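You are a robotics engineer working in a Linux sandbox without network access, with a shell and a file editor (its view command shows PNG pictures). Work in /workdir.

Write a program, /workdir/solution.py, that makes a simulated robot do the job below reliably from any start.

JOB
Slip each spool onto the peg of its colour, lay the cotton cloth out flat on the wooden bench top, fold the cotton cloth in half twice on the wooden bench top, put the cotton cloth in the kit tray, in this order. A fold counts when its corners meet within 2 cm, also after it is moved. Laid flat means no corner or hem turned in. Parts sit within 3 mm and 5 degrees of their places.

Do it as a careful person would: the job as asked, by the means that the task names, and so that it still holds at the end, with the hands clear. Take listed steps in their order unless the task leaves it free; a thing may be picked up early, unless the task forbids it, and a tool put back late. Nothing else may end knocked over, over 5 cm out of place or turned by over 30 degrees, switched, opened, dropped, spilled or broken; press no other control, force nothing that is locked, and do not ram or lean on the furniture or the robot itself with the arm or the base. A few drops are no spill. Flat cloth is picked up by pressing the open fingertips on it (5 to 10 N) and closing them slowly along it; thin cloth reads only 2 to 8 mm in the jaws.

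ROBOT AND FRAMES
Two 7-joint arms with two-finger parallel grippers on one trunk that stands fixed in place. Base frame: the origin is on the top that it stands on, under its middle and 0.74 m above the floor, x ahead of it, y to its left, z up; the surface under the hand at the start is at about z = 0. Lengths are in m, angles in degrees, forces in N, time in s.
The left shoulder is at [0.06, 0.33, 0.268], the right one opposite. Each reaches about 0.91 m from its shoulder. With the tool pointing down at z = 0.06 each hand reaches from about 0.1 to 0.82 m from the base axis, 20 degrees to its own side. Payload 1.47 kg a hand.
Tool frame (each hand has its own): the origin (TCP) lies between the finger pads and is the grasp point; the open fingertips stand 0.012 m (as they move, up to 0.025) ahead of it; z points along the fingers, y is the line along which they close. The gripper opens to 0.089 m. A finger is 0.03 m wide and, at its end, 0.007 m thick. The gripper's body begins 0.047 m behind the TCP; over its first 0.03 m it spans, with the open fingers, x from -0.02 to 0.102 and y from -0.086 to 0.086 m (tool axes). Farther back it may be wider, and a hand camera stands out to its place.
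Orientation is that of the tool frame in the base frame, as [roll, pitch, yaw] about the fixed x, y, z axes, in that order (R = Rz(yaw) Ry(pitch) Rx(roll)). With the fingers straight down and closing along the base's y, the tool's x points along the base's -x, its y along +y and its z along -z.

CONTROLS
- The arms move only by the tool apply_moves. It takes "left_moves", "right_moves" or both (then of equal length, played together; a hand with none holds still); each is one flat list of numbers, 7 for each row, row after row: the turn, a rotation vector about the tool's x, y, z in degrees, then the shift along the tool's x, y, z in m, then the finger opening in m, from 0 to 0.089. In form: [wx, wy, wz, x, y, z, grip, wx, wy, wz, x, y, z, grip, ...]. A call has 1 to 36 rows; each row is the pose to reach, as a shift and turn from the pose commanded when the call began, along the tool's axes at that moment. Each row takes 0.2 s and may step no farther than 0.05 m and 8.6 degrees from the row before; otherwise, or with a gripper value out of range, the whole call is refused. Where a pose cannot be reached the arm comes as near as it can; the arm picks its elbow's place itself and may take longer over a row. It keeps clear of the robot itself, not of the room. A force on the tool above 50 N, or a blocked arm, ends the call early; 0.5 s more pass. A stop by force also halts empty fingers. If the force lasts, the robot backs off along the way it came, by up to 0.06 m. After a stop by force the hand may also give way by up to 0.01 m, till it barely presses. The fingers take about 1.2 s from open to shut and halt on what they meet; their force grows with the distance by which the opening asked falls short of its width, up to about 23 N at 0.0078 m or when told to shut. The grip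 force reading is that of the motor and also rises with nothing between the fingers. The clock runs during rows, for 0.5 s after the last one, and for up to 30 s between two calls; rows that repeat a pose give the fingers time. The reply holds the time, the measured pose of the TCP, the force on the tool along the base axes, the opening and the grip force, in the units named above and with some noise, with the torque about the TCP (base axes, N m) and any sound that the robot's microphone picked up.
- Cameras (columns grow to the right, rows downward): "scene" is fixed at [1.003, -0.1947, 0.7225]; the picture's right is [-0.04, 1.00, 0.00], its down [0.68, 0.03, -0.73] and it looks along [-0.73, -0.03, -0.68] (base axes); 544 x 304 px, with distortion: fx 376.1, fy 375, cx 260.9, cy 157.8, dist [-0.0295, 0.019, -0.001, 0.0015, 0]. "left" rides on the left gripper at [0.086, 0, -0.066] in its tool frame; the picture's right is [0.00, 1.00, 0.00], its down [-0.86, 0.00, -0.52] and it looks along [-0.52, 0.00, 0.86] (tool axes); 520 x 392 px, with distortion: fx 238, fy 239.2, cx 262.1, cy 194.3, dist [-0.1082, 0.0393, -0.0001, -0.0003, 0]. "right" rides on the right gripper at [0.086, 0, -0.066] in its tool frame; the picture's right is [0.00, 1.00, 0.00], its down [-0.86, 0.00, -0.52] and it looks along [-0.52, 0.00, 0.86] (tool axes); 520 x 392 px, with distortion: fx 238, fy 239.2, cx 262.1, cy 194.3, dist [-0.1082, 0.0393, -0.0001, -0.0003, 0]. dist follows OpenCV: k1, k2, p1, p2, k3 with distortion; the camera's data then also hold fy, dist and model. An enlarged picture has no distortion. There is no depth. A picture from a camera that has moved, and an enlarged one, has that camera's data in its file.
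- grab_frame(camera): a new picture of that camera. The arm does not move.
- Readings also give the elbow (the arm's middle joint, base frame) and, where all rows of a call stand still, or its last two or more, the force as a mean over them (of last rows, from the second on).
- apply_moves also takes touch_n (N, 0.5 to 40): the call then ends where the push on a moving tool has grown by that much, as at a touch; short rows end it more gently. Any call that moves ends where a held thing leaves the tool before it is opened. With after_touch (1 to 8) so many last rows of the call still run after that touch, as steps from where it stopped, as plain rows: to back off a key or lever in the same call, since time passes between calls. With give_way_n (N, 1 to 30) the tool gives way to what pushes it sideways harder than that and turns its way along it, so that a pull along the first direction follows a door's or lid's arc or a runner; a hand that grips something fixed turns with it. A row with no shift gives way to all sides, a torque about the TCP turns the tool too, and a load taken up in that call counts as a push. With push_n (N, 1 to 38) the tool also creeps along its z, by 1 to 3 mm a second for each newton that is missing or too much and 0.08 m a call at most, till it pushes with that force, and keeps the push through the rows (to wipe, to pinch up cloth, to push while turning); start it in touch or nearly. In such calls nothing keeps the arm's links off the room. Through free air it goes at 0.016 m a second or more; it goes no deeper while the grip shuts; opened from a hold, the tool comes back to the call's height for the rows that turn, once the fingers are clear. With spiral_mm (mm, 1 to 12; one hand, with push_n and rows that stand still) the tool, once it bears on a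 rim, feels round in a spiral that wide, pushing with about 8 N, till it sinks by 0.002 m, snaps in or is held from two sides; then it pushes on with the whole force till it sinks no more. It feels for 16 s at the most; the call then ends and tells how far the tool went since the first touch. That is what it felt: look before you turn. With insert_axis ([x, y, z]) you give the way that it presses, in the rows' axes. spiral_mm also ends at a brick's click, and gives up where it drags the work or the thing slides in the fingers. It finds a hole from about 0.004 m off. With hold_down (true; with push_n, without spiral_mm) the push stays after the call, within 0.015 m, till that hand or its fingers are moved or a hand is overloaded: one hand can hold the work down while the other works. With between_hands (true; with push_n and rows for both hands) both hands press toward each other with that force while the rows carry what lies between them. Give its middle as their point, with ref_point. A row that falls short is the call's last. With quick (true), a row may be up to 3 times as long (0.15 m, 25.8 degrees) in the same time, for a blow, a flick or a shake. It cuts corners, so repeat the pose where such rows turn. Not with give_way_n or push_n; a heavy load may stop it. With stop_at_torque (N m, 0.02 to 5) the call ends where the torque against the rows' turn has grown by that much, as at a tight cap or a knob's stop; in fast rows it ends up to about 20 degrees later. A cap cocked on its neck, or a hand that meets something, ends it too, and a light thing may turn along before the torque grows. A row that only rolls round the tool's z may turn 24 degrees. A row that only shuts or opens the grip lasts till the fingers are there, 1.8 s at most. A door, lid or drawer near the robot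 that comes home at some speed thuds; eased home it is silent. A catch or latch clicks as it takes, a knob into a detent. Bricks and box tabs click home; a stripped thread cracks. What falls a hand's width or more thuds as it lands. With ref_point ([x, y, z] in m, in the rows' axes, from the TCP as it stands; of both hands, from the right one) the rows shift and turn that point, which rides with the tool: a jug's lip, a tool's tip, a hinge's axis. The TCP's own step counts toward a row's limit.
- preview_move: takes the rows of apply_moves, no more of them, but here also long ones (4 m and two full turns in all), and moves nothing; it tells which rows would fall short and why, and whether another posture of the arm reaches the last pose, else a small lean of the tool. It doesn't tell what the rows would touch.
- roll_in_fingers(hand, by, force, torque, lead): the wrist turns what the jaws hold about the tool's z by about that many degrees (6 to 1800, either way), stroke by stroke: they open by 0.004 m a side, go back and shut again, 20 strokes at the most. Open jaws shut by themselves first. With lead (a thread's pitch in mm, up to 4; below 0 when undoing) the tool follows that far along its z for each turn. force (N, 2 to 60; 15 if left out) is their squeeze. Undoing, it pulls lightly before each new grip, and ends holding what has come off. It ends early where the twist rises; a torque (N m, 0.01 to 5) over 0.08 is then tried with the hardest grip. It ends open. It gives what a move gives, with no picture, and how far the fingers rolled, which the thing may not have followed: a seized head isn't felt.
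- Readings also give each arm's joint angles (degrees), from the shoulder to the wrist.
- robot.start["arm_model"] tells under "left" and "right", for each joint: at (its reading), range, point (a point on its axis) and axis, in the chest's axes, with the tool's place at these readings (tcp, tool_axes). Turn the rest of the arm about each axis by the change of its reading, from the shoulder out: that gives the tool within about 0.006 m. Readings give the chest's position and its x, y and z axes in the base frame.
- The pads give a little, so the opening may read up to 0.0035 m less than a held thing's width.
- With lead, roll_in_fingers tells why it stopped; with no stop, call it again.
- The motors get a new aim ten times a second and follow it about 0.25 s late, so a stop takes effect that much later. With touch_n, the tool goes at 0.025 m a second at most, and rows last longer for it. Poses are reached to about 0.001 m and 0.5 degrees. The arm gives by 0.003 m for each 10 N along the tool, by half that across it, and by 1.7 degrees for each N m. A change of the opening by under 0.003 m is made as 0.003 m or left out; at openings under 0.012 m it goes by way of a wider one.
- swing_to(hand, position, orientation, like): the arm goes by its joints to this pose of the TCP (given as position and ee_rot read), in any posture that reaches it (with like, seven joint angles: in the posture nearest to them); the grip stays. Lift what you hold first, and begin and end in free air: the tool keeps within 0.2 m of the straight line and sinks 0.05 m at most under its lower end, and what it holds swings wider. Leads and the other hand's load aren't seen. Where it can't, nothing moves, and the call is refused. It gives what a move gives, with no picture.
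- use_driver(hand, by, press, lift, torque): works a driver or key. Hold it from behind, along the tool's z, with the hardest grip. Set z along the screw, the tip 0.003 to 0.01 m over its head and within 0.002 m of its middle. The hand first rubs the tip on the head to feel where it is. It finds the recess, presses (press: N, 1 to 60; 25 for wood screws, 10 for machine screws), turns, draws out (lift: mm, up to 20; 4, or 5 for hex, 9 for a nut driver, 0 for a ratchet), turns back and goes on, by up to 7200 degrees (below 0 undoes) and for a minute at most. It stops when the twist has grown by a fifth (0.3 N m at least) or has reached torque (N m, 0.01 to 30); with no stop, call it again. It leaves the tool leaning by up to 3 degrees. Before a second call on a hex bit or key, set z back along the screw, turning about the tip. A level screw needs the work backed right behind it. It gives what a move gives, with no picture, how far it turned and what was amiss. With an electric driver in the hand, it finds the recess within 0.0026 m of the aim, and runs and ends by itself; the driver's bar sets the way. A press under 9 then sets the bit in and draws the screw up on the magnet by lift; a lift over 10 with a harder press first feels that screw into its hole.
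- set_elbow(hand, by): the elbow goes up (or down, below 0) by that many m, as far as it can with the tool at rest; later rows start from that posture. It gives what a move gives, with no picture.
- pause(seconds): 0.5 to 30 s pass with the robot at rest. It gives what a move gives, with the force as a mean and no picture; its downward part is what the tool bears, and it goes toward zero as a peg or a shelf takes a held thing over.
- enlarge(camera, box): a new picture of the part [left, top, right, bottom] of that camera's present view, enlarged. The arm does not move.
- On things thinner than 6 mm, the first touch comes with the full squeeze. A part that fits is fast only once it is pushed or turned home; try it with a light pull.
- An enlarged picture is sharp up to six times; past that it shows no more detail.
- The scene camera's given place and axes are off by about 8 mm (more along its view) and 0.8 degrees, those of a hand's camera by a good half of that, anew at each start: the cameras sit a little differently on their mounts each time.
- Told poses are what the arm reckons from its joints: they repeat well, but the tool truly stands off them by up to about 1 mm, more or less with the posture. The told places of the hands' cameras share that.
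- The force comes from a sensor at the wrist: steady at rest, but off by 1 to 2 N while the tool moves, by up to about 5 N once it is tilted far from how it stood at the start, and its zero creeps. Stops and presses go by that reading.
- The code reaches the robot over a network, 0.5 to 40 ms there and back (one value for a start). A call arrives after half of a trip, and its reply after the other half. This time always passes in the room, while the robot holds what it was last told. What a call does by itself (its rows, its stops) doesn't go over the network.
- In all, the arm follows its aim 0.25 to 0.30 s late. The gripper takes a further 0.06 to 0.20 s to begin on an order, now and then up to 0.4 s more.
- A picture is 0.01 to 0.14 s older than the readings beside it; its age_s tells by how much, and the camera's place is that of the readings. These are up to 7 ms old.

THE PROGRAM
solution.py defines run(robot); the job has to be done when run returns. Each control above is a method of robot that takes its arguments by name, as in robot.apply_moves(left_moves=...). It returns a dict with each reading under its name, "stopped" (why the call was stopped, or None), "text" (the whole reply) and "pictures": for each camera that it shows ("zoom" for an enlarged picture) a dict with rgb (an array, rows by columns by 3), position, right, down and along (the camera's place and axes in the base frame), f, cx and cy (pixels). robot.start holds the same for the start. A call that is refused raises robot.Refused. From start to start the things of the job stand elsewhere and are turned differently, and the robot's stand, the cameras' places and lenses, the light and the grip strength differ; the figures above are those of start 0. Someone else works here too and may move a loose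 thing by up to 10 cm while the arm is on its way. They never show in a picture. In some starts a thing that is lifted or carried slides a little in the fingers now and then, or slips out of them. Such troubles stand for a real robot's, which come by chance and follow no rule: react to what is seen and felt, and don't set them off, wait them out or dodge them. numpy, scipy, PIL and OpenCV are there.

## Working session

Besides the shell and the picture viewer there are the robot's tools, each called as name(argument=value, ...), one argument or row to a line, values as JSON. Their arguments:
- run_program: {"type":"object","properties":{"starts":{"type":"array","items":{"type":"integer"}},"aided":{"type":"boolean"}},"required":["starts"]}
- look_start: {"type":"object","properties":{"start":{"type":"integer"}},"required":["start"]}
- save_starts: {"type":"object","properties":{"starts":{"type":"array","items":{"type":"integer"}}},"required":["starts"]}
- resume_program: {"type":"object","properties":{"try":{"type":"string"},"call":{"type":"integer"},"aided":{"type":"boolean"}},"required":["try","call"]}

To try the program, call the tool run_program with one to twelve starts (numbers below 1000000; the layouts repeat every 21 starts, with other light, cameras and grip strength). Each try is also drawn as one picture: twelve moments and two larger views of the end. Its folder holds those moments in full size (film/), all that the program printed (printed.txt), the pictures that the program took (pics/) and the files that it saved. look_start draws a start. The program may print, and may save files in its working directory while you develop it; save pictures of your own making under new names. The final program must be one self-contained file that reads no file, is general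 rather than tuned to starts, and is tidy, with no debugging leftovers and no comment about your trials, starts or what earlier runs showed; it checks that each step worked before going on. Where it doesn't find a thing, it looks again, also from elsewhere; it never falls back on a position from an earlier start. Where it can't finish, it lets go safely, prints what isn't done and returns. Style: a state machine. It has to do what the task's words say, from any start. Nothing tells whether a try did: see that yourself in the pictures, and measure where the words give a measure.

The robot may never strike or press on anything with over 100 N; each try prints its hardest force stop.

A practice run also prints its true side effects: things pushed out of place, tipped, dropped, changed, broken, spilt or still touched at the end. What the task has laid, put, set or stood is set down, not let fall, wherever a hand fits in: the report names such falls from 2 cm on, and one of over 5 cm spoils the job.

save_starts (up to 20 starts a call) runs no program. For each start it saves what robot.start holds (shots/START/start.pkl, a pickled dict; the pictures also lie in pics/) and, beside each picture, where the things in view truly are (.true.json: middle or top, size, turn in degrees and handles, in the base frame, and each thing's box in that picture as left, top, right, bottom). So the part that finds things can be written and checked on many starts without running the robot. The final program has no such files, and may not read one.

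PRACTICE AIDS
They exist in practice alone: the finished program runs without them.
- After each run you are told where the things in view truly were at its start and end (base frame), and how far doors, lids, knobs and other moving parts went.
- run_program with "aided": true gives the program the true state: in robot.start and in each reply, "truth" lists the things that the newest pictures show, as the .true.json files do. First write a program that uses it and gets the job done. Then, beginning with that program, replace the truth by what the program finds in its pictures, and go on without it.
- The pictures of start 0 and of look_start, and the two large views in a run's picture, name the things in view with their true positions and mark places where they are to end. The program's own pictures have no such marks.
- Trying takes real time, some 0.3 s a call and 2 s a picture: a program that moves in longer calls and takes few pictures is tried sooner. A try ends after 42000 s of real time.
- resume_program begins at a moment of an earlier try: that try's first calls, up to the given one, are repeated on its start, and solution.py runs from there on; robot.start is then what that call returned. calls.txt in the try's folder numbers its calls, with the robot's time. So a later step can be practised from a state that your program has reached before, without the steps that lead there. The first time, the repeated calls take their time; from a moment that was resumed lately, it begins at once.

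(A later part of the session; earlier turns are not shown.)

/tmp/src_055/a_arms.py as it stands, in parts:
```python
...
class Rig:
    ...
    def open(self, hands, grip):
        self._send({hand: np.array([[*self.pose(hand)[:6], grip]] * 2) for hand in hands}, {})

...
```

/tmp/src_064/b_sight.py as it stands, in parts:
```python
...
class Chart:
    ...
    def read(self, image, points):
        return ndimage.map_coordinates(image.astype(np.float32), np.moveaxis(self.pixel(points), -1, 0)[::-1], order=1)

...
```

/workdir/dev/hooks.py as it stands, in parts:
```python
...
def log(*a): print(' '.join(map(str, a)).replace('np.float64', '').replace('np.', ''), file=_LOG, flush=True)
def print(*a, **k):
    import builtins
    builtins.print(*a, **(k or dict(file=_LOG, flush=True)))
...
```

run_program(
  starts=[520,521,522,523,524,525,526,527,528,529,530,531],
  aided=true,
)

```text
start 520: the program ran to its end; ended at 594 s after 304 calls; force stops 0; side effects: none; picture: runs/064_start520/film.png
truly, at the start (base frame, m): twine spool middle [0.522, 0.371, 0.027], turned -109.0 degrees; twine spool middle [0.424, 0.394, 0.027], turned -109.0 degrees; twine spool middle [0.469, 0.251, 0.027], turned -109.0 degrees; twine spool middle [0.383, 0.308, 0.027], turned -109.0 degrees; cotton cloth middle [0.28, -0.369, 0.024], its own corners [[0.223, -0.485, 0.004], [0.303, -0.405, 0.005], [0.37, -0.404, 0.027], [0.203, -0.293, 0.001]], 26% lying open; wooden bench top top [0.217, 0.18, 0.0], turned 90.0 degrees; kit tray top [0.447, 0.334, 0.006], turned 71.0 degrees; kit tray middle [0.417, 0.344, 0.025], turned 71.0 degrees
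truly, at the end (base frame, m): twine spool middle [0.271, 0.299, 0.027], turned -117.0 degrees; twine spool middle [0.291, 0.356, 0.027], turned -112.0 degrees; twine spool middle [0.311, 0.413, 0.027], turned -80.0 degrees; twine spool middle [0.331, 0.469, 0.027], turned -78.0 degrees; cotton cloth middle [0.445, 0.336, 0.009], its own corners [[0.392, 0.44, 0.008], [0.394, 0.441, 0.009], [0.389, 0.442, 0.01], [0.392, 0.44, 0.007]], 26% lying open; wooden bench top top [0.217, 0.18, 0.0], turned 90.0 degrees; kit tray top [0.45, 0.332, 0.006], turned 71.0 degrees; kit tray middle [0.42, 0.342, 0.025], turned 71.0 degrees

start 521: the program ran to its end; ended at 1355 s after 711 calls; force stops 0; side effects: kit cloth on the floor; picture: runs/064_start521/film.png
truly, at the start (base frame, m): twine spool middle [0.265, 0.216, 0.027], turned 92.0 degrees; twine spool middle [0.364, 0.23, 0.027], turned 92.0 degrees; twine spool middle [0.269, 0.346, 0.027], turned 92.0 degrees; twine spool middle [0.37, 0.326, 0.027], turned 92.0 degrees; cotton cloth middle [0.297, -0.401, 0.023], its own corners [[0.195, -0.486, 0.018], [0.284, -0.458, 0.036], [0.349, -0.481, 0.003], [0.255, -0.304, 0.001]], 23% lying open; wooden bench top top [0.218, 0.13, 0.0], turned 90.0 degrees; kit tray top [0.321, 0.279, 0.006], turned -88.0 degrees; kit tray middle [0.352, 0.28, 0.025], turned -88.0 degrees
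truly, at the end (base frame, m): twine spool middle [0.479, 0.375, 0.027], turned 140.0 degrees; twine spool middle [0.482, 0.315, 0.027], turned 104.0 degrees; twine spool middle [0.485, 0.255, 0.027], turned 78.0 degrees; twine spool middle [0.488, 0.195, 0.027], turned 82.0 degrees; wooden bench top top [0.218, 0.13, 0.0], turned 90.0 degrees; kit tray top [0.325, 0.277, 0.006], turned -87.0 degrees; kit tray middle [0.356, 0.279, 0.025], turned -87.0 degrees

start 522: the program ran to its end; ended at 1516 s after 777 calls; force stops 0; side effects: none; picture: runs/064_start522/film.png
truly, at the start (base frame, m): twine spool middle [0.365, 0.255, 0.027], turned 91.0 degrees; twine spool middle [0.465, 0.266, 0.027], turned 91.0 degrees; twine spool middle [0.373, 0.385, 0.027], turned 91.0 degrees; twine spool middle [0.473, 0.361, 0.027], turned 91.0 degrees; cotton cloth middle [0.3, -0.35, 0.021], its own corners [[0.192, -0.432, 0.012], [0.308, -0.413, 0.025], [0.426, -0.452, 0.001], [0.263, -0.254, 0.001]], 30% lying open; wooden bench top top [0.218, 0.18, 0.0], turned 90.0 degrees; kit tray top [0.423, 0.316, 0.006], turned -89.0 degrees; kit tray middle [0.454, 0.316, 0.025], turned -89.0 degrees
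truly, at the end (base frame, m): twine spool middle [0.583, 0.407, 0.027], turned 113.0 degrees; twine spool middle [0.583, 0.346, 0.027], turned 102.0 degrees; twine spool middle [0.584, 0.286, 0.027], turned 74.0 degrees; twine spool middle [0.584, 0.226, 0.027], turned 83.0 degrees; cotton cloth middle [0.408, 0.309, 0.014], its own corners [[0.343, 0.394, 0.02], [0.335, 0.391, 0.029], [0.339, 0.396, 0.022], [0.343, 0.395, 0.021]], 23% lying open; wooden bench top top [0.218, 0.18, 0.0], turned 90.0 degrees; kit tray top [0.425, 0.315, 0.006], turned -90.0 degrees; kit tray middle [0.456, 0.316, 0.025], turned -90.0 degrees

start 523: the program ran to its end; ended at 1515 s after 763 calls; force stops 0; side effects: none; picture: runs/064_start523/film.png
truly, at the start (base frame, m): twine spool middle [0.308, 0.254, 0.027], turned 74.0 degrees; twine spool middle [0.407, 0.237, 0.027], turned 74.0 degrees; twine spool middle [0.353, 0.377, 0.027], turned 74.0 degrees; twine spool middle [0.442, 0.326, 0.027], turned 74.0 degrees; cotton cloth middle [0.301, -0.375, 0.021], its own corners [[0.231, -0.491, 0.01], [0.313, -0.42, 0.018], [0.417, -0.435, 0.001], [0.249, -0.281, 0.001]], 29% lying open; wooden bench top top [0.218, 0.13, 0.0], turned 90.0 degrees; kit tray top [0.381, 0.296, 0.006], turned -106.0 degrees; kit tray middle [0.411, 0.288, 0.025], turned -106.0 degrees
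truly, at the end (base frame, m): twine spool middle [0.56, 0.341, 0.027], turned 93.0 degrees; twine spool middle [0.544, 0.283, 0.027], turned 84.0 degrees; twine spool middle [0.528, 0.225, 0.027], turned 52.0 degrees; twine spool middle [0.512, 0.167, 0.027], turned 55.0 degrees; cotton cloth middle [0.375, 0.302, 0.01], its own corners [[0.323, 0.404, 0.007], [0.312, 0.404, 0.008], [0.316, 0.406, 0.007], [0.325, 0.405, 0.007]], 26% lying open; wooden bench top top [0.218, 0.13, 0.0], turned 90.0 degrees; kit tray top [0.383, 0.296, 0.006], turned -105.0 degrees; kit tray middle [0.413, 0.288, 0.025], turned -105.0 degrees

start 524: the program ran to its end; ended at 756 s after 383 calls; force stops 0; side effects: none; picture: runs/064_start524/film.png
truly, at the start (base frame, m): twine spool middle [0.507, 0.232, 0.027], turned 170.0 degrees; twine spool middle [0.514, 0.332, 0.027], turned 170.0 degrees; twine spool middle [0.38, 0.264, 0.027], turned 170.0 degrees; twine spool middle [0.422, 0.358, 0.027], turned 170.0 degrees; cotton cloth middle [0.284, -0.3, 0.026], its own corners [[0.187, -0.368, 0.001], [0.284, -0.344, 0.02], [0.389, -0.386, 0.002], [0.233, -0.181, 0.001]], 28% lying open; wooden bench top top [0.218, 0.18, 0.0], turned 90.0 degrees; kit tray top [0.458, 0.3, 0.006], turned -10.0 degrees; kit tray middle [0.463, 0.331, 0.025], turned -10.0 degrees
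truly, at the end (base frame, m): twine spool middle [0.395, 0.47, 0.027], turned -154.0 degrees; twine spool middle [0.455, 0.459, 0.027], turned -172.0 degrees; twine spool middle [0.514, 0.448, 0.027], turned -163.0 degrees; twine spool middle [0.573, 0.438, 0.027], turned 177.0 degrees; cotton cloth middle [0.453, 0.311, 0.009], its own corners [[0.379, 0.402, 0.014], [0.383, 0.408, 0.007], [0.383, 0.406, 0.008], [0.383, 0.405, 0.009]], 26% lying open; wooden bench top top [0.218, 0.18, 0.0], turned 90.0 degrees; kit tray top [0.457, 0.298, 0.006], turned -10.0 degrees; kit tray middle [0.462, 0.329, 0.025], turned -10.0 degrees

start 525: the program ran to its end; ended at 1381 s after 702 calls; force stops 0; side effects: none; picture: runs/064_start525/film.png
truly, at the start (base frame, m): twine spool middle [0.4, 0.128, 0.027], turned -14.0 degrees; twine spool middle [0.386, 0.028, 0.027], turned -14.0 degrees; twine spool middle [0.524, 0.087, 0.027], turned -14.0 degrees; twine spool middle [0.476, -0.004, 0.027], turned -14.0 degrees; cotton cloth middle [0.206, -0.63, 0.023], its own corners [[0.118, -0.717, 0.009], [0.224, -0.697, 0.001], [0.267, -0.711, 0.032], [0.175, -0.555, 0.001]], 27% lying open; wooden bench top top [0.217, -0.12, 0.0], turned 90.0 degrees; kit tray top [0.444, 0.057, 0.006], turned 166.0 degrees; kit tray middle [0.437, 0.026, 0.025], turned 166.0 degrees
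truly, at the end (base frame, m): twine spool middle [0.495, -0.119, 0.027], turned -29.0 degrees; twine spool middle [0.437, -0.105, 0.027], turned -20.0 degrees; twine spool middle [0.378, -0.092, 0.027], turned -38.0 degrees; twine spool middle [0.32, -0.078, 0.027], turned -33.0 degrees; cotton cloth middle [0.439, 0.06, 0.009], its own corners [[0.381, 0.16, 0.008], [0.376, 0.16, 0.014], [0.371, 0.159, 0.015], [0.383, 0.159, 0.007]], 26% lying open; kit tray top [0.444, 0.056, 0.006], turned 166.0 degrees; kit tray middle [0.437, 0.025, 0.025], turned 166.0 degrees

start 526: the program ran to its end; ended at 715 s after 376 calls; force stops 0; side effects: none; picture: runs/064_start526/film.png
truly, at the start (base frame, m): twine spool middle [0.298, 0.312, 0.027], turned 87.0 degrees; twine spool middle [0.398, 0.315, 0.027], turned 87.0 degrees; twine spool middle [0.315, 0.441, 0.027], turned 87.0 degrees; twine spool middle [0.414, 0.41, 0.027], turned 87.0 degrees; cotton cloth middle [0.325, -0.259, 0.025], its own corners [[0.236, -0.337, 0.003], [0.325, -0.317, 0.025], [0.4, -0.356, 0.001], [0.31, -0.148, 0.001]], 26% lying open; wooden bench top top [0.217, 0.23, 0.0], turned 90.0 degrees; kit tray top [0.36, 0.368, 0.006], turned -94.0 degrees; kit tray middle [0.391, 0.366, 0.025], turned -94.0 degrees
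truly, at the end (base frame, m): twine spool middle [0.524, 0.448, 0.027], turned 112.0 degrees; twine spool middle [0.522, 0.388, 0.027], turned 96.0 degrees; twine spool middle [0.518, 0.328, 0.027], turned 63.0 degrees; twine spool middle [0.514, 0.269, 0.027], turned 66.0 degrees; cotton cloth middle [0.352, 0.373, 0.009], its own corners [[0.274, 0.456, 0.007], [0.273, 0.457, 0.011], [0.277, 0.456, 0.009], [0.268, 0.457, 0.007]], 26% lying open; wooden bench top top [0.217, 0.23, 0.0], turned 90.0 degrees; kit tray top [0.361, 0.368, 0.006], turned -93.0 degrees; kit tray middle [0.392, 0.366, 0.025], turned -93.0 degrees

start 527: the program ran to its end; ended at 738 s after 379 calls; force stops 0; side effects: none; picture: runs/064_start527/film.png
truly, at the start (base frame, m): twine spool middle [0.406, 0.414, 0.027], turned -5.0 degrees; twine spool middle [0.407, 0.313, 0.027], turned -5.0 degrees; twine spool middle [0.535, 0.392, 0.027], turned -5.0 degrees; twine spool middle [0.501, 0.295, 0.027], turned -5.0 degrees; cotton cloth middle [0.31, -0.317, 0.024], its own corners [[0.234, -0.409, 0.004], [0.303, -0.358, 0.022], [0.433, -0.393, 0.01], [0.286, -0.225, 0.001]], 25% lying open; wooden bench top top [0.218, 0.18, 0.0], turned 90.0 degrees; kit tray top [0.461, 0.35, 0.006], turned 175.0 degrees; kit tray middle [0.458, 0.319, 0.025], turned 175.0 degrees
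truly, at the end (base frame, m): twine spool middle [0.538, 0.184, 0.027], turned -34.0 degrees; twine spool middle [0.478, 0.189, 0.027], turned -21.0 degrees; twine spool middle [0.419, 0.194, 0.027], turned -34.0 degrees; twine spool middle [0.359, 0.199, 0.027], turned -24.0 degrees; cotton cloth middle [0.453, 0.355, 0.009], its own corners [[0.379, 0.443, 0.007], [0.379, 0.444, 0.009], [0.379, 0.44, 0.013], [0.38, 0.446, 0.007]], 26% lying open; wooden bench top top [0.218, 0.18, 0.0], turned 90.0 degrees; kit tray top [0.462, 0.35, 0.006], turned 175.0 degrees; kit tray middle [0.459, 0.318, 0.025], turned 175.0 degrees

start 528: the program ran to its end; ended at 1482 s after 791 calls; force stops 0; side effects: none; picture: runs/064_start528/film.png
truly, at the start (base frame, m): twine spool middle [0.243, 0.301, 0.027], turned 67.0 degrees; twine spool middle [0.339, 0.271, 0.027], turned 67.0 degrees; twine spool middle [0.303, 0.417, 0.027], turned 67.0 degrees; twine spool middle [0.385, 0.354, 0.027], turned 67.0 degrees; cotton cloth middle [0.315, -0.363, 0.024], its own corners [[0.258, -0.474, 0.001], [0.327, -0.406, 0.024], [0.368, -0.386, 0.001], [0.221, -0.314, 0.001]], 21% lying open; wooden bench top top [0.218, 0.18, 0.0], turned 90.0 degrees; kit tray top [0.32, 0.333, 0.006], turned -113.0 degrees; kit tray middle [0.349, 0.321, 0.025], turned -113.0 degrees
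truly, at the end (base frame, m): twine spool middle [0.503, 0.352, 0.027], turned 78.0 degrees; twine spool middle [0.478, 0.297, 0.027], turned 74.0 degrees; twine spool middle [0.456, 0.243, 0.027], turned 34.0 degrees; twine spool middle [0.432, 0.187, 0.027], turned 42.0 degrees; cotton cloth middle [0.313, 0.339, 0.01], its own corners [[0.27, 0.448, 0.011], [0.274, 0.448, 0.01], [0.273, 0.448, 0.007], [0.267, 0.441, 0.025]], 26% lying open; wooden bench top top [0.218, 0.18, 0.0], turned 90.0 degrees; kit tray top [0.321, 0.332, 0.006], turned -113.0 degrees; kit tray middle [0.35, 0.32, 0.025], turned -113.0 degrees

start 529: the program ran to its end; ended at 1384 s after 675 calls; force stops 0; side effects: none; picture: runs/064_start529/film.png
truly, at the start (base frame, m): twine spool middle [0.316, 0.303, 0.027], turned 78.0 degrees; twine spool middle [0.416, 0.292, 0.027], turned 78.0 degrees; twine spool middle [0.354, 0.428, 0.027], turned 78.0 degrees; twine spool middle [0.446, 0.383, 0.027], turned 78.0 degrees; cotton cloth middle [0.266, -0.302, 0.022], its own corners [[0.166, -0.359, 0.002], [0.271, -0.348, 0.001], [0.345, -0.41, 0.001], [0.275, -0.192, 0.001]], 29% lying open; wooden bench top top [0.218, 0.18, 0.0], turned 90.0 degrees; kit tray top [0.386, 0.35, 0.006], turned -102.0 degrees; kit tray middle [0.417, 0.343, 0.025], turned -102.0 degrees
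truly, at the end (base frame, m): twine spool middle [0.563, 0.397, 0.027], turned 88.0 degrees; twine spool middle [0.549, 0.338, 0.027], turned 84.0 degrees; twine spool middle [0.534, 0.28, 0.027], turned 52.0 degrees; twine spool middle [0.521, 0.221, 0.027], turned 59.0 degrees; cotton cloth middle [0.381, 0.352, 0.01], its own corners [[0.313, 0.443, 0.024], [0.333, 0.441, 0.007], [0.319, 0.446, 0.023], [0.314, 0.446, 0.023]], 26% lying open; wooden bench top top [0.218, 0.18, 0.0], turned 90.0 degrees; kit tray top [0.388, 0.346, 0.006], turned -103.0 degrees; kit tray middle [0.418, 0.339, 0.025], turned -103.0 degrees

start 530: the program ran to its end; ended at 1510 s after 768 calls; force stops 0; side effects: none; picture: runs/064_start530/film.png
truly, at the start (base frame, m): twine spool middle [0.446, 0.281, 0.027], turned -173.0 degrees; twine spool middle [0.423, 0.378, 0.027], turned -173.0 degrees; twine spool middle [0.316, 0.273, 0.027], turned -173.0 degrees; twine spool middle [0.328, 0.376, 0.027], turned -173.0 degrees; cotton cloth middle [0.253, -0.3, 0.022], its own corners [[0.219, -0.426, 0.018], [0.294, -0.336, 0.008], [0.326, -0.326, 0.008], [0.195, -0.239, 0.001]], 23% lying open; wooden bench top top [0.218, 0.23, 0.0], turned 90.0 degrees; kit tray top [0.379, 0.331, 0.006], turned 7.0 degrees; kit tray middle [0.375, 0.362, 0.025], turned 7.0 degrees
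truly, at the end (base frame, m): twine spool middle [0.271, 0.477, 0.027], turned -130.0 degrees; twine spool middle [0.33, 0.484, 0.027], turned -150.0 degrees; twine spool middle [0.39, 0.493, 0.027], turned -135.0 degrees; twine spool middle [0.45, 0.499, 0.027], turned -159.0 degrees; cotton cloth middle [0.372, -0.062, 0.003], its own corners [[0.29, -0.145, 0.004], [0.291, -0.146, 0.005], [0.289, -0.141, 0.013], [0.291, -0.147, 0.003]], 26% lying open; wooden bench top top [0.218, 0.23, 0.0], turned 90.0 degrees; kit tray top [0.38, 0.331, 0.006], turned 7.0 degrees; kit tray middle [0.376, 0.362, 0.025], turned 7.0 degrees

start 531: the program ran to its end; ended at 858 s after 436 calls; force stops 0; side effects: none; picture: runs/064_start531/film.png
truly, at the start (base frame, m): twine spool middle [0.376, 0.237, 0.027], turned 150.0 degrees; twine spool middle [0.416, 0.329, 0.027], turned 150.0 degrees; twine spool middle [0.268, 0.31, 0.027], turned 150.0 degrees; twine spool middle [0.339, 0.385, 0.027], turned 150.0 degrees; cotton cloth middle [0.23, -0.342, 0.025], its own corners [[0.204, -0.465, 0.001], [0.276, -0.387, 0.001], [0.287, -0.361, 0.003], [0.178, -0.259, 0.001]], 24% lying open; wooden bench top top [0.168, 0.18, 0.0], turned 90.0 degrees; kit tray top [0.353, 0.318, 0.006], turned -30.0 degrees; kit tray middle [0.368, 0.345, 0.025], turned -30.0 degrees
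truly, at the end (base frame, m): twine spool middle [0.357, 0.511, 0.027], turned -159.0 degrees; twine spool middle [0.408, 0.479, 0.027], turned -161.0 degrees; twine spool middle [0.459, 0.448, 0.027], turned 173.0 degrees; twine spool middle [0.51, 0.417, 0.027], turned 143.0 degrees; cotton cloth middle [0.348, 0.329, 0.009], its own corners [[0.313, 0.444, 0.007], [0.322, 0.441, 0.018], [0.322, 0.44, 0.009], [0.312, 0.443, 0.007]], 26% lying open; wooden bench top top [0.168, 0.18, 0.0], turned 90.0 degrees; kit tray top [0.351, 0.329, 0.006], turned -31.0 degrees; kit tray middle [0.368, 0.355, 0.025], turned -31.0 degrees
```

```bash
cd /workdir; cat > dev/sq.sh <<'E'
for d in runs/$1_start*; do s=$(grep -E "^(STATE|TROUBLE|FORCED|DRAW \(True|LAY_BY \(True)" $d/log.txt | awk '$1=="TROUBLE"{printf "! "} $1=="FORCED"{printf "| "} $1=="DRAW"{printf "d "} $1=="LAY_BY" && /fresh/{printf "f "} $1=="STATE" && $2!="inspect" && $2!="mount_spools" && $2!="survey" && $2!="feel_edge"{printf "%s ", $2}' | sed 's/spread/S/g; s/haul/h/g; s/smooth/m/g; s/fold_once/F1/g; s/bring_out/b/g; s/fold_twice/F2/g; s/turn_round/T/g; s/stow/W/g; s/S f/f/g; s/S d/d/g'); echo "$(basename $d) $s $(grep ^STATE $d/log.txt | tail -1 | awk '{print $NF}')"; done
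E
bash dev/sq.sh 064; grep -h ^TROUBLE runs/064*/log.txt | cut -c1-170 | sort | uniq -c | sort -rn
```

```text
064_start520 S h m F1 | S f S h m F1 b F2 T b W finish  1486
064_start521 d S h S h m F1 b F2 T b W | d f S S S S S S h m F1 f S h m F1 f S S ! ! ! ! ! ! ! !  3907
064_start522 ! S S S h S h S h m h F1 b F2 | f S S S S h S h S S h S S S f S S h S h S h m F1 b F2 T b W finish  4196
064_start523 S h m F1 b F2 T b W | f S S S h m F1 b F2 f S S h S h m F1 b F2 T b W S ! S ! f S S h m F1 b F2 T b W  4400
064_start524 S h m F1 | S f S S f h S h m F1 b F2 T b W finish  2243
064_start525 d S S h m F1 b F2 T b W | S f S h m F1 h f S h m F1 h f S ! S ! f S h m h F1 b F2 T b W finish  3718
064_start526 S h m F1 b F2 | S ! S f S h m F1 b F2 T b W finish  2148
064_start527 S S h m F1 b b F2 T b W | f S h m F1 b F2 T b W finish  2106
064_start528 ! d f S S h S h m ! m h F1 | f S S S f S h S h S h m S h m S h S h S h S h S h m F1 b F2 T b W finish  4045
064_start529 S S h m F1 f S S h S h m F1 b F2 T b W | f S f d S f S S h f S S S h m F1 b F2 T b W  4414
064_start530 S h S S S h m F1 f S S S S S S S h m S h m F1 b F2 | f S S S S S h S h S S h m F1 b F2  4335
064_start531 ! ! S S h S h m F1 b F2 T b W | f S h m F1 b F2 T b W finish  2485
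      8 TROUBLE the cloth is not in view ['inspect:2073', 'see_cloth:1187', '_any_cloth:1090'] arms(23, 23)-15
      2 TROUBLE the cloth slipped out of the fingers ['spread:2111', 'spread:1579', '<genexpr>:1579', 'g:2263', 'lay_by:1643', '_carry4:2309', '_carry3:2300', '_carry2:2290', 'ca
      2 TROUBLE stopped in row 6 (left hand): the held thing left the tool; the commanded pose is now the measured one ['mount_spools:2057', 'mount:1245', 'deliver:1258', 'go:353
      1 TROUBLE the fingertips do not bear on the cloth ['smooth:2118', 'smooth:1727', 'g:2263', 'stroke:1488', '<genexpr>:1488', 'slide:1467', 'press:1480'] arms(10, 12)-17
      1 TROUBLE stopped in row 8 (left hand): the held thing left the tool; the commanded pose is now the measured one ['mount_spools:2057', 'mount:1245', 'deliver:1258', 'go:353
      1 TROUBLE stopped in row 5 (left hand): the held thing left the tool; the commanded pose is now the measured one ['mount_spools:2057', 'mount:1245', 'deliver:1258', 'go:353
      1 TROUBLE stopped in row 22 (right hand): the held thing left the tool; the commanded pose is now the measured one ['spread:2111', 'spread:1579', '<genexpr>:1579', 'g:2263'
      1 TROUBLE no safe path ['spread:2111', 'spread:1579', '<genexpr>:1579', 'g:2263', 'lay_by:1643', '_carry4:2309', '_carry3:2300', '_carry2:2290', 'carry:1450', 'go:351', 'mo
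      1 TROUBLE no safe path ['spread:2111', 'spread:1579', '<genexpr>:1579', 'g:2263', 'lay_by:1636', 'move:323'] lsway-15
```

```bash
cd /workdir; for s in 521 522 523 525 528 529 530; do echo == $s; grep -E "^(SEEN inspect[12]|TRUE inspect[12]|FORCED)" runs/064_start$s/log.txt | sed -E "s/\('corners', \[\[.*\]\], 'sides'/(/; s/^TRUE (inspect.) call ([0-9]+) .* top/   \2 top/" | paste - - 2>/dev/null | grep -E "spread +|finish|FORCED" | grep -E -- "-> (spread|haul|finish)" | cut -c1-200; done; echo; grep -E "^(STATE spread|SEEN|TRUE|LAY_BY|HANG|TROUBLE|DRAW|LAYPATH)" runs/064_start521/log.txt | tail -42 | cut -c1-220
```

```text
== 521
FORCED stowed	SEEN inspect2 area 0.265 cut 0 (, [186, 185, 181, 179], 'gaps', [2, 1, 4, 6]) -> spread
   254 top 0.03 spread [3, 6]	SEEN inspect1 area 0.493 cut 0 (, [362, 175, 353, 173], 'gaps', [13, 1, 1, 4]) -> spread
   450 top 0.012 spread [13, 358]	SEEN inspect1 area 0.497 cut 0 (, [362, 176, 355, 174], 'gaps', [10, 5, 1, 4]) -> spread
== 522
FORCED packet	SEEN inspect2 area 0.255 cut 0 (, [180, 180, 177, 180], 'gaps', [2, 3, 1, 6]) -> spread
   762 top 0.014 spread [6, 18]	SEEN inspect2 area 0.239 cut 0 (, [165, 186, 164, 181], 'gaps', [2, 2, 2, 3]) -> finish
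== 523
FORCED stowed	SEEN inspect2 area 0.254 cut 0 (, [178, 184, 178, 174], 'gaps', [3, 3, 2, 1]) -> spread
   335 top 0.012 spread [11, 356]	SEEN inspect2 area 0.238 cut 0 (, [170, 177, 172, 173], 'gaps', [2, 2, 1, 1]) -> spread
   541 top 0.016 spread [10, 18]	SEEN inspect2 area 0.258 cut 0 (, [180, 181, 179, 182], 'gaps', [1, 2, 2, 11]) -> spread
== 525
FORCED stowed	SEEN inspect2 area 0.257 cut 0 (, [178, 184, 182, 175], 'gaps', [1, 1, 3, 2]) -> spread
   247 top 0.024 spread [6, 18]	SEEN inspect1 area 0.504 cut 0 (, [364, 179, 357, 175], 'gaps', [13, 2, 2, 4]) -> haul
   353 top 0.015 spread [17, 363]	SEEN inspect1 area 0.497 cut 0 (, [360, 175, 355, 177], 'gaps', [4, 15, 1, 5]) -> haul
   683 top 0.016 spread [6, 17]	SEEN inspect2 area 0.257 cut 0 (, [182, 183, 179, 175], 'gaps', [2, 2, 1, 5]) -> finish
== 528
FORCED strip	SEEN inspect1 area 0.496 cut 0 (, [359, 176, 354, 175], 'gaps', [3, 1, 1, 6]) -> spread
   778 top 0.015 spread [7, 20]	SEEN inspect2 area 0.255 cut 0 (, [178, 183, 179, 176], 'gaps', [1, 2, 5, 0]) -> finish
== 529
SEEN inspect1 area 0.498 cut 0 (, [356, 177, 357, 175], 'gaps', [2, 1, 10, 4]) -> spread	   155 top 0.019 spread [10, 360]
FORCED stowed	SEEN inspect2 area 0.252 cut 0 (, [178, 182, 180, 173], 'gaps', [3, 2, 5, 2]) -> spread
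== 530
SEEN inspect1 area 0.491 cut 0 (, [352, 178, 353, 175], 'gaps', [3, 17, 0, 4]) -> spread	   218 top 0.016 spread [6, 354]
FORCED packet	SEEN inspect2 area 0.249 cut 0 (, [174, 178, 178, 176], 'gaps', [2, 1, 1, 2]) -> spread

TRUE inspect0 call 487 [[627, 91, -105], [637, -255, -103], [386, -265, 1], [376, 86, 6]] open 0.72 top 0.009 spread [274, 443]
SEEN inspect0 area 0.988 cut 0 ('corners', [[600, -266], [606, 85], [251, 89], [246, -263]], 'sides', [354, 351, 355, 352], 'gaps', [4, 4, 1, 5]) -> smooth
TRUE inspect0 call 503 [[604, 85, 2], [597, -265, 5], [247, -266, 1], [248, 86, 6]] open 0.99 top 0.007 spread [350, 501]
SEEN inspect0 area 0.99 cut 0 ('corners', [[601, -268], [605, 85], [250, 89], [247, -264]], 'sides', [353, 353, 355, 353], 'gaps', [4, 4, 1, 4]) -> fold_once
TRUE inspect0 call 527 [[603, 86, 1], [599, -266, 3], [248, -266, 1], [247, 86, 5]] open 0.99 top 0.007 spread [352, 500]
SEEN inspect1 area 0.497 cut 0 ('corners', [[615, -140], [606, 36], [251, 28], [253, -146]], 'sides', [362, 176, 355, 174], 'gaps', [10, 5, 1, 4]) -> spread
TRUE inspect1 call 539 [[252, -146, 1], [605, -137, 1], [612, -131, 1], [258, -149, 7]] open 0.52 top 0.008 spread [9, 360]
STATE spread t 1077.3 real 3462
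HANG 0.177 span 236 max 0.198
TRUE hang call 549 [[348, 2, 156], [349, -247, 235], [321, -282, 249], [307, 43, 257]] open 0.16 top 0.367 spread [116, 325]
LAYPATH [[250, 238], [540, 32]] {'left': [90.0, 0.0, 0.0], 'right': [90.0, -18.0, -13.0]}
LAY_BY (True, 0, [([315, -18], 'fresh0:4.0'), ([545, -15], 'fresh0:4.0')], [469, -75])
SEEN inspect0 area 0.443 cut 0 ('corners', [[602, -251], [561, 100], [383, 70], [450, -248]], 'sides', [152, 353, 181, 326], 'gaps', [12, 3, 6, 2]) -> spread
TRUE inspect0 call 558 [[384, 69, 1], [463, -174, 2], [445, -245, 1], [472, 98, 4]] open 0.46 top 0.032 spread [93, 344]
STATE spread t 1116.9 real 3613
HANG 0.18 span 318 max 0.261
TRUE hang call 567 [[337, 93, 342], [338, -200, 331], [334, -265, 341], [378, -92, 156]] open 0.15 top 0.371 spread [209, 358]
LAYPATH [[250, 301], [540, 32]] {'left': [90.0, -4.0, 5.0], 'right': [-90.0, -25.0, -13.0]}
LAY_BY (True, 180, [([418, 61], '#0:2.5'), ([477, -221], '#0:2.5')], [469, -75])
SEEN inspect0 area 0.38 cut 0 ('corners', [[574, -255], [554, 104], [388, 49], [459, -257]], 'sides', [116, 360, 175, 315], 'gaps', [11, 8, 43, 1]) -> spread
TRUE inspect0 call 576 [[527, 95, 5], [536, -192, 2], [518, -237, 13], [372, -86, 7]] open 0.4 top 0.035 spread [195, 332]
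STATE spread t 1154.5 real 3691
HANG 0.24 span 346 max 0.306
TRUE hang call 586 [[380, -2, 96], [351, -222, 236], [315, -201, 251], [340, 121, 335]] open 0.19 top 0.368 spread [260, 357]
LAYPATH [[288, 346], [633, 32]] {'left': [90.0, -1.0, 1.0], 'right': [90.0, -19.0, -7.0]}
LAY_BY (True, 180, [([397, -63], '#0:2.7'), ([482, -242], '#0:2.7')], [469, -75])
TROUBLE the cloth is not in view ['inspect:2073', 'see_cloth:1187', '_any_cloth:1090'] arms(23, 23)-15
TRUE trouble call 606 [[728, 51, -739], [726, -117, -739], [581, -288, -739], [556, 21, -739]] open 0.43 top -0.692 spread [175, 369]
TROUBLE the cloth is not in view ['inspect:2073', 'see_cloth:1187', '_any_cloth:1090'] arms(23, 23)-15
TRUE trouble call 621 [[728, 51, -739], [726, -117, -739], [581, -288, -739], [556, 21, -739]] open 0.43 top -0.692 spread [175, 369]
TROUBLE the cloth is not in view ['inspect:2073', 'see_cloth:1187', '_any_cloth:1090'] arms(23, 23)-15
TRUE trouble call 636 [[728, 51, -739], [726, -117, -739], [581, -288, -739], [556, 21, -739]] open 0.43 top -0.692 spread [175, 369]
TROUBLE the cloth is not in view ['inspect:2073', 'see_cloth:1187', '_any_cloth:1090'] arms(23, 23)-15
TRUE trouble call 651 [[728, 51, -739], [726, -117, -739], [581, -288, -739], [556, 21, -739]] open 0.43 top -0.692 spread [175, 369]
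TROUBLE the cloth is not in view ['inspect:2073', 'see_cloth:1187', '_any_cloth:1090'] arms(23, 23)-15
TRUE trouble call 666 [[728, 51, -739], [726, -117, -739], [581, -288, -739], [556, 21, -739]] open 0.43 top -0.692 spread [175, 369]
TROUBLE the cloth is not in view ['inspect:2073', 'see_cloth:1187', '_any_cloth:1090'] arms(23, 23)-15
TRUE trouble call 681 [[728, 51, -739], [726, -117, -739], [581, -288, -739], [556, 21, -739]] open 0.43 top -0.692 spread [175, 369]
TROUBLE the cloth is not in view ['inspect:2073', 'see_cloth:1187', '_any_cloth:1090'] arms(23, 23)-15
TRUE trouble call 696 [[728, 51, -739], [726, -117, -739], [581, -288, -739], [556, 21, -739]] open 0.43 top -0.692 spread [175, 369]
TROUBLE the cloth is not in view ['inspect:2073', 'see_cloth:1187', '_any_cloth:1090'] arms(23, 23)-15
TRUE trouble call 711 [[728, 51, -739], [726, -117, -739], [581, -288, -739], [556, 21, -739]] open 0.43 top -0.692 spread [175, 369]
```

```bash
cd /workdir; cat > /tmp/amp.py <<'E'
import glob,re,sys,numpy as np
rows=[]
for run in sys.argv[1:]:
  for d in sorted(glob.glob(f'/workdir/runs/{run}_start*')):
    try: L=open(d+'/log.txt').read().splitlines()
    except: continue
    front=[float(l.split()[1]) for l in L if l.startswith('FRONT')]
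    if not front: continue
    area=None
    for i,l in enumerate(L):
        if l.startswith('SEEN'): area=float(l.split()[3])
        if not l.startswith('HANG'): continue
        _,med,_,span,_,mx=l.split(); med,span,mx=float(med),int(span)/1000,float(mx)
        rest=L[i:i+400]
        lp=next((x for x in rest[:12] if x.startswith('LAYPATH')),None)
        if not lp: continue
        end=eval(re.search(r'(\[\[.*?\]\])',lp)[1])[1][0]/1000-front[-1]
        tr=[x for x in rest if re.match('TRUE (inspect|trouble)',x)]
        if not tr: continue
        z=np.array(eval(re.search(r'(\[\[.*\]\])',tr[0])[1]))[:,2]; op=float(re.search(r'open (\S+)',tr[0])[1])
        nxt=[]
        for x in rest:
            if x.startswith('STATE') and x.split()[1] in('spread','smooth'): nxt.append(x.split()[1][:2])
            if 'sm' in nxt: break
        rows.append((span*med/0.355**2,f"{d.split('/')[-1].replace('start','')} area {area:.2f} span {span:.3f} med {med:.3f} max {mx:.3f} end {end:+.3f} zmin {z.min():5d} open {op:.2f} more {nxt.count('sp')}",end))
for r in sorted(rows):
    if r[2]>0 and r[0]<0.86 or r[2]<0 and r[0]>0.58: print(f'{r[0]:.2f}',r[1])
print(len(rows),sum(r[2]>0 for r in rows))
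E
python3 /tmp/amp.py 052 053 054 055 056 057 064
```

```text
Traceback (most recent call last):
  File "/tmp/amp.py", line 13, in <module>
    _,med,_,span,_,mx=l.split(); med,span,mx=float(med),int(span)/1000,float(mx)
    ^^^^^^^^^^^^^^^^^
ValueError: not enough values to unpack (expected 6, got 4)
```

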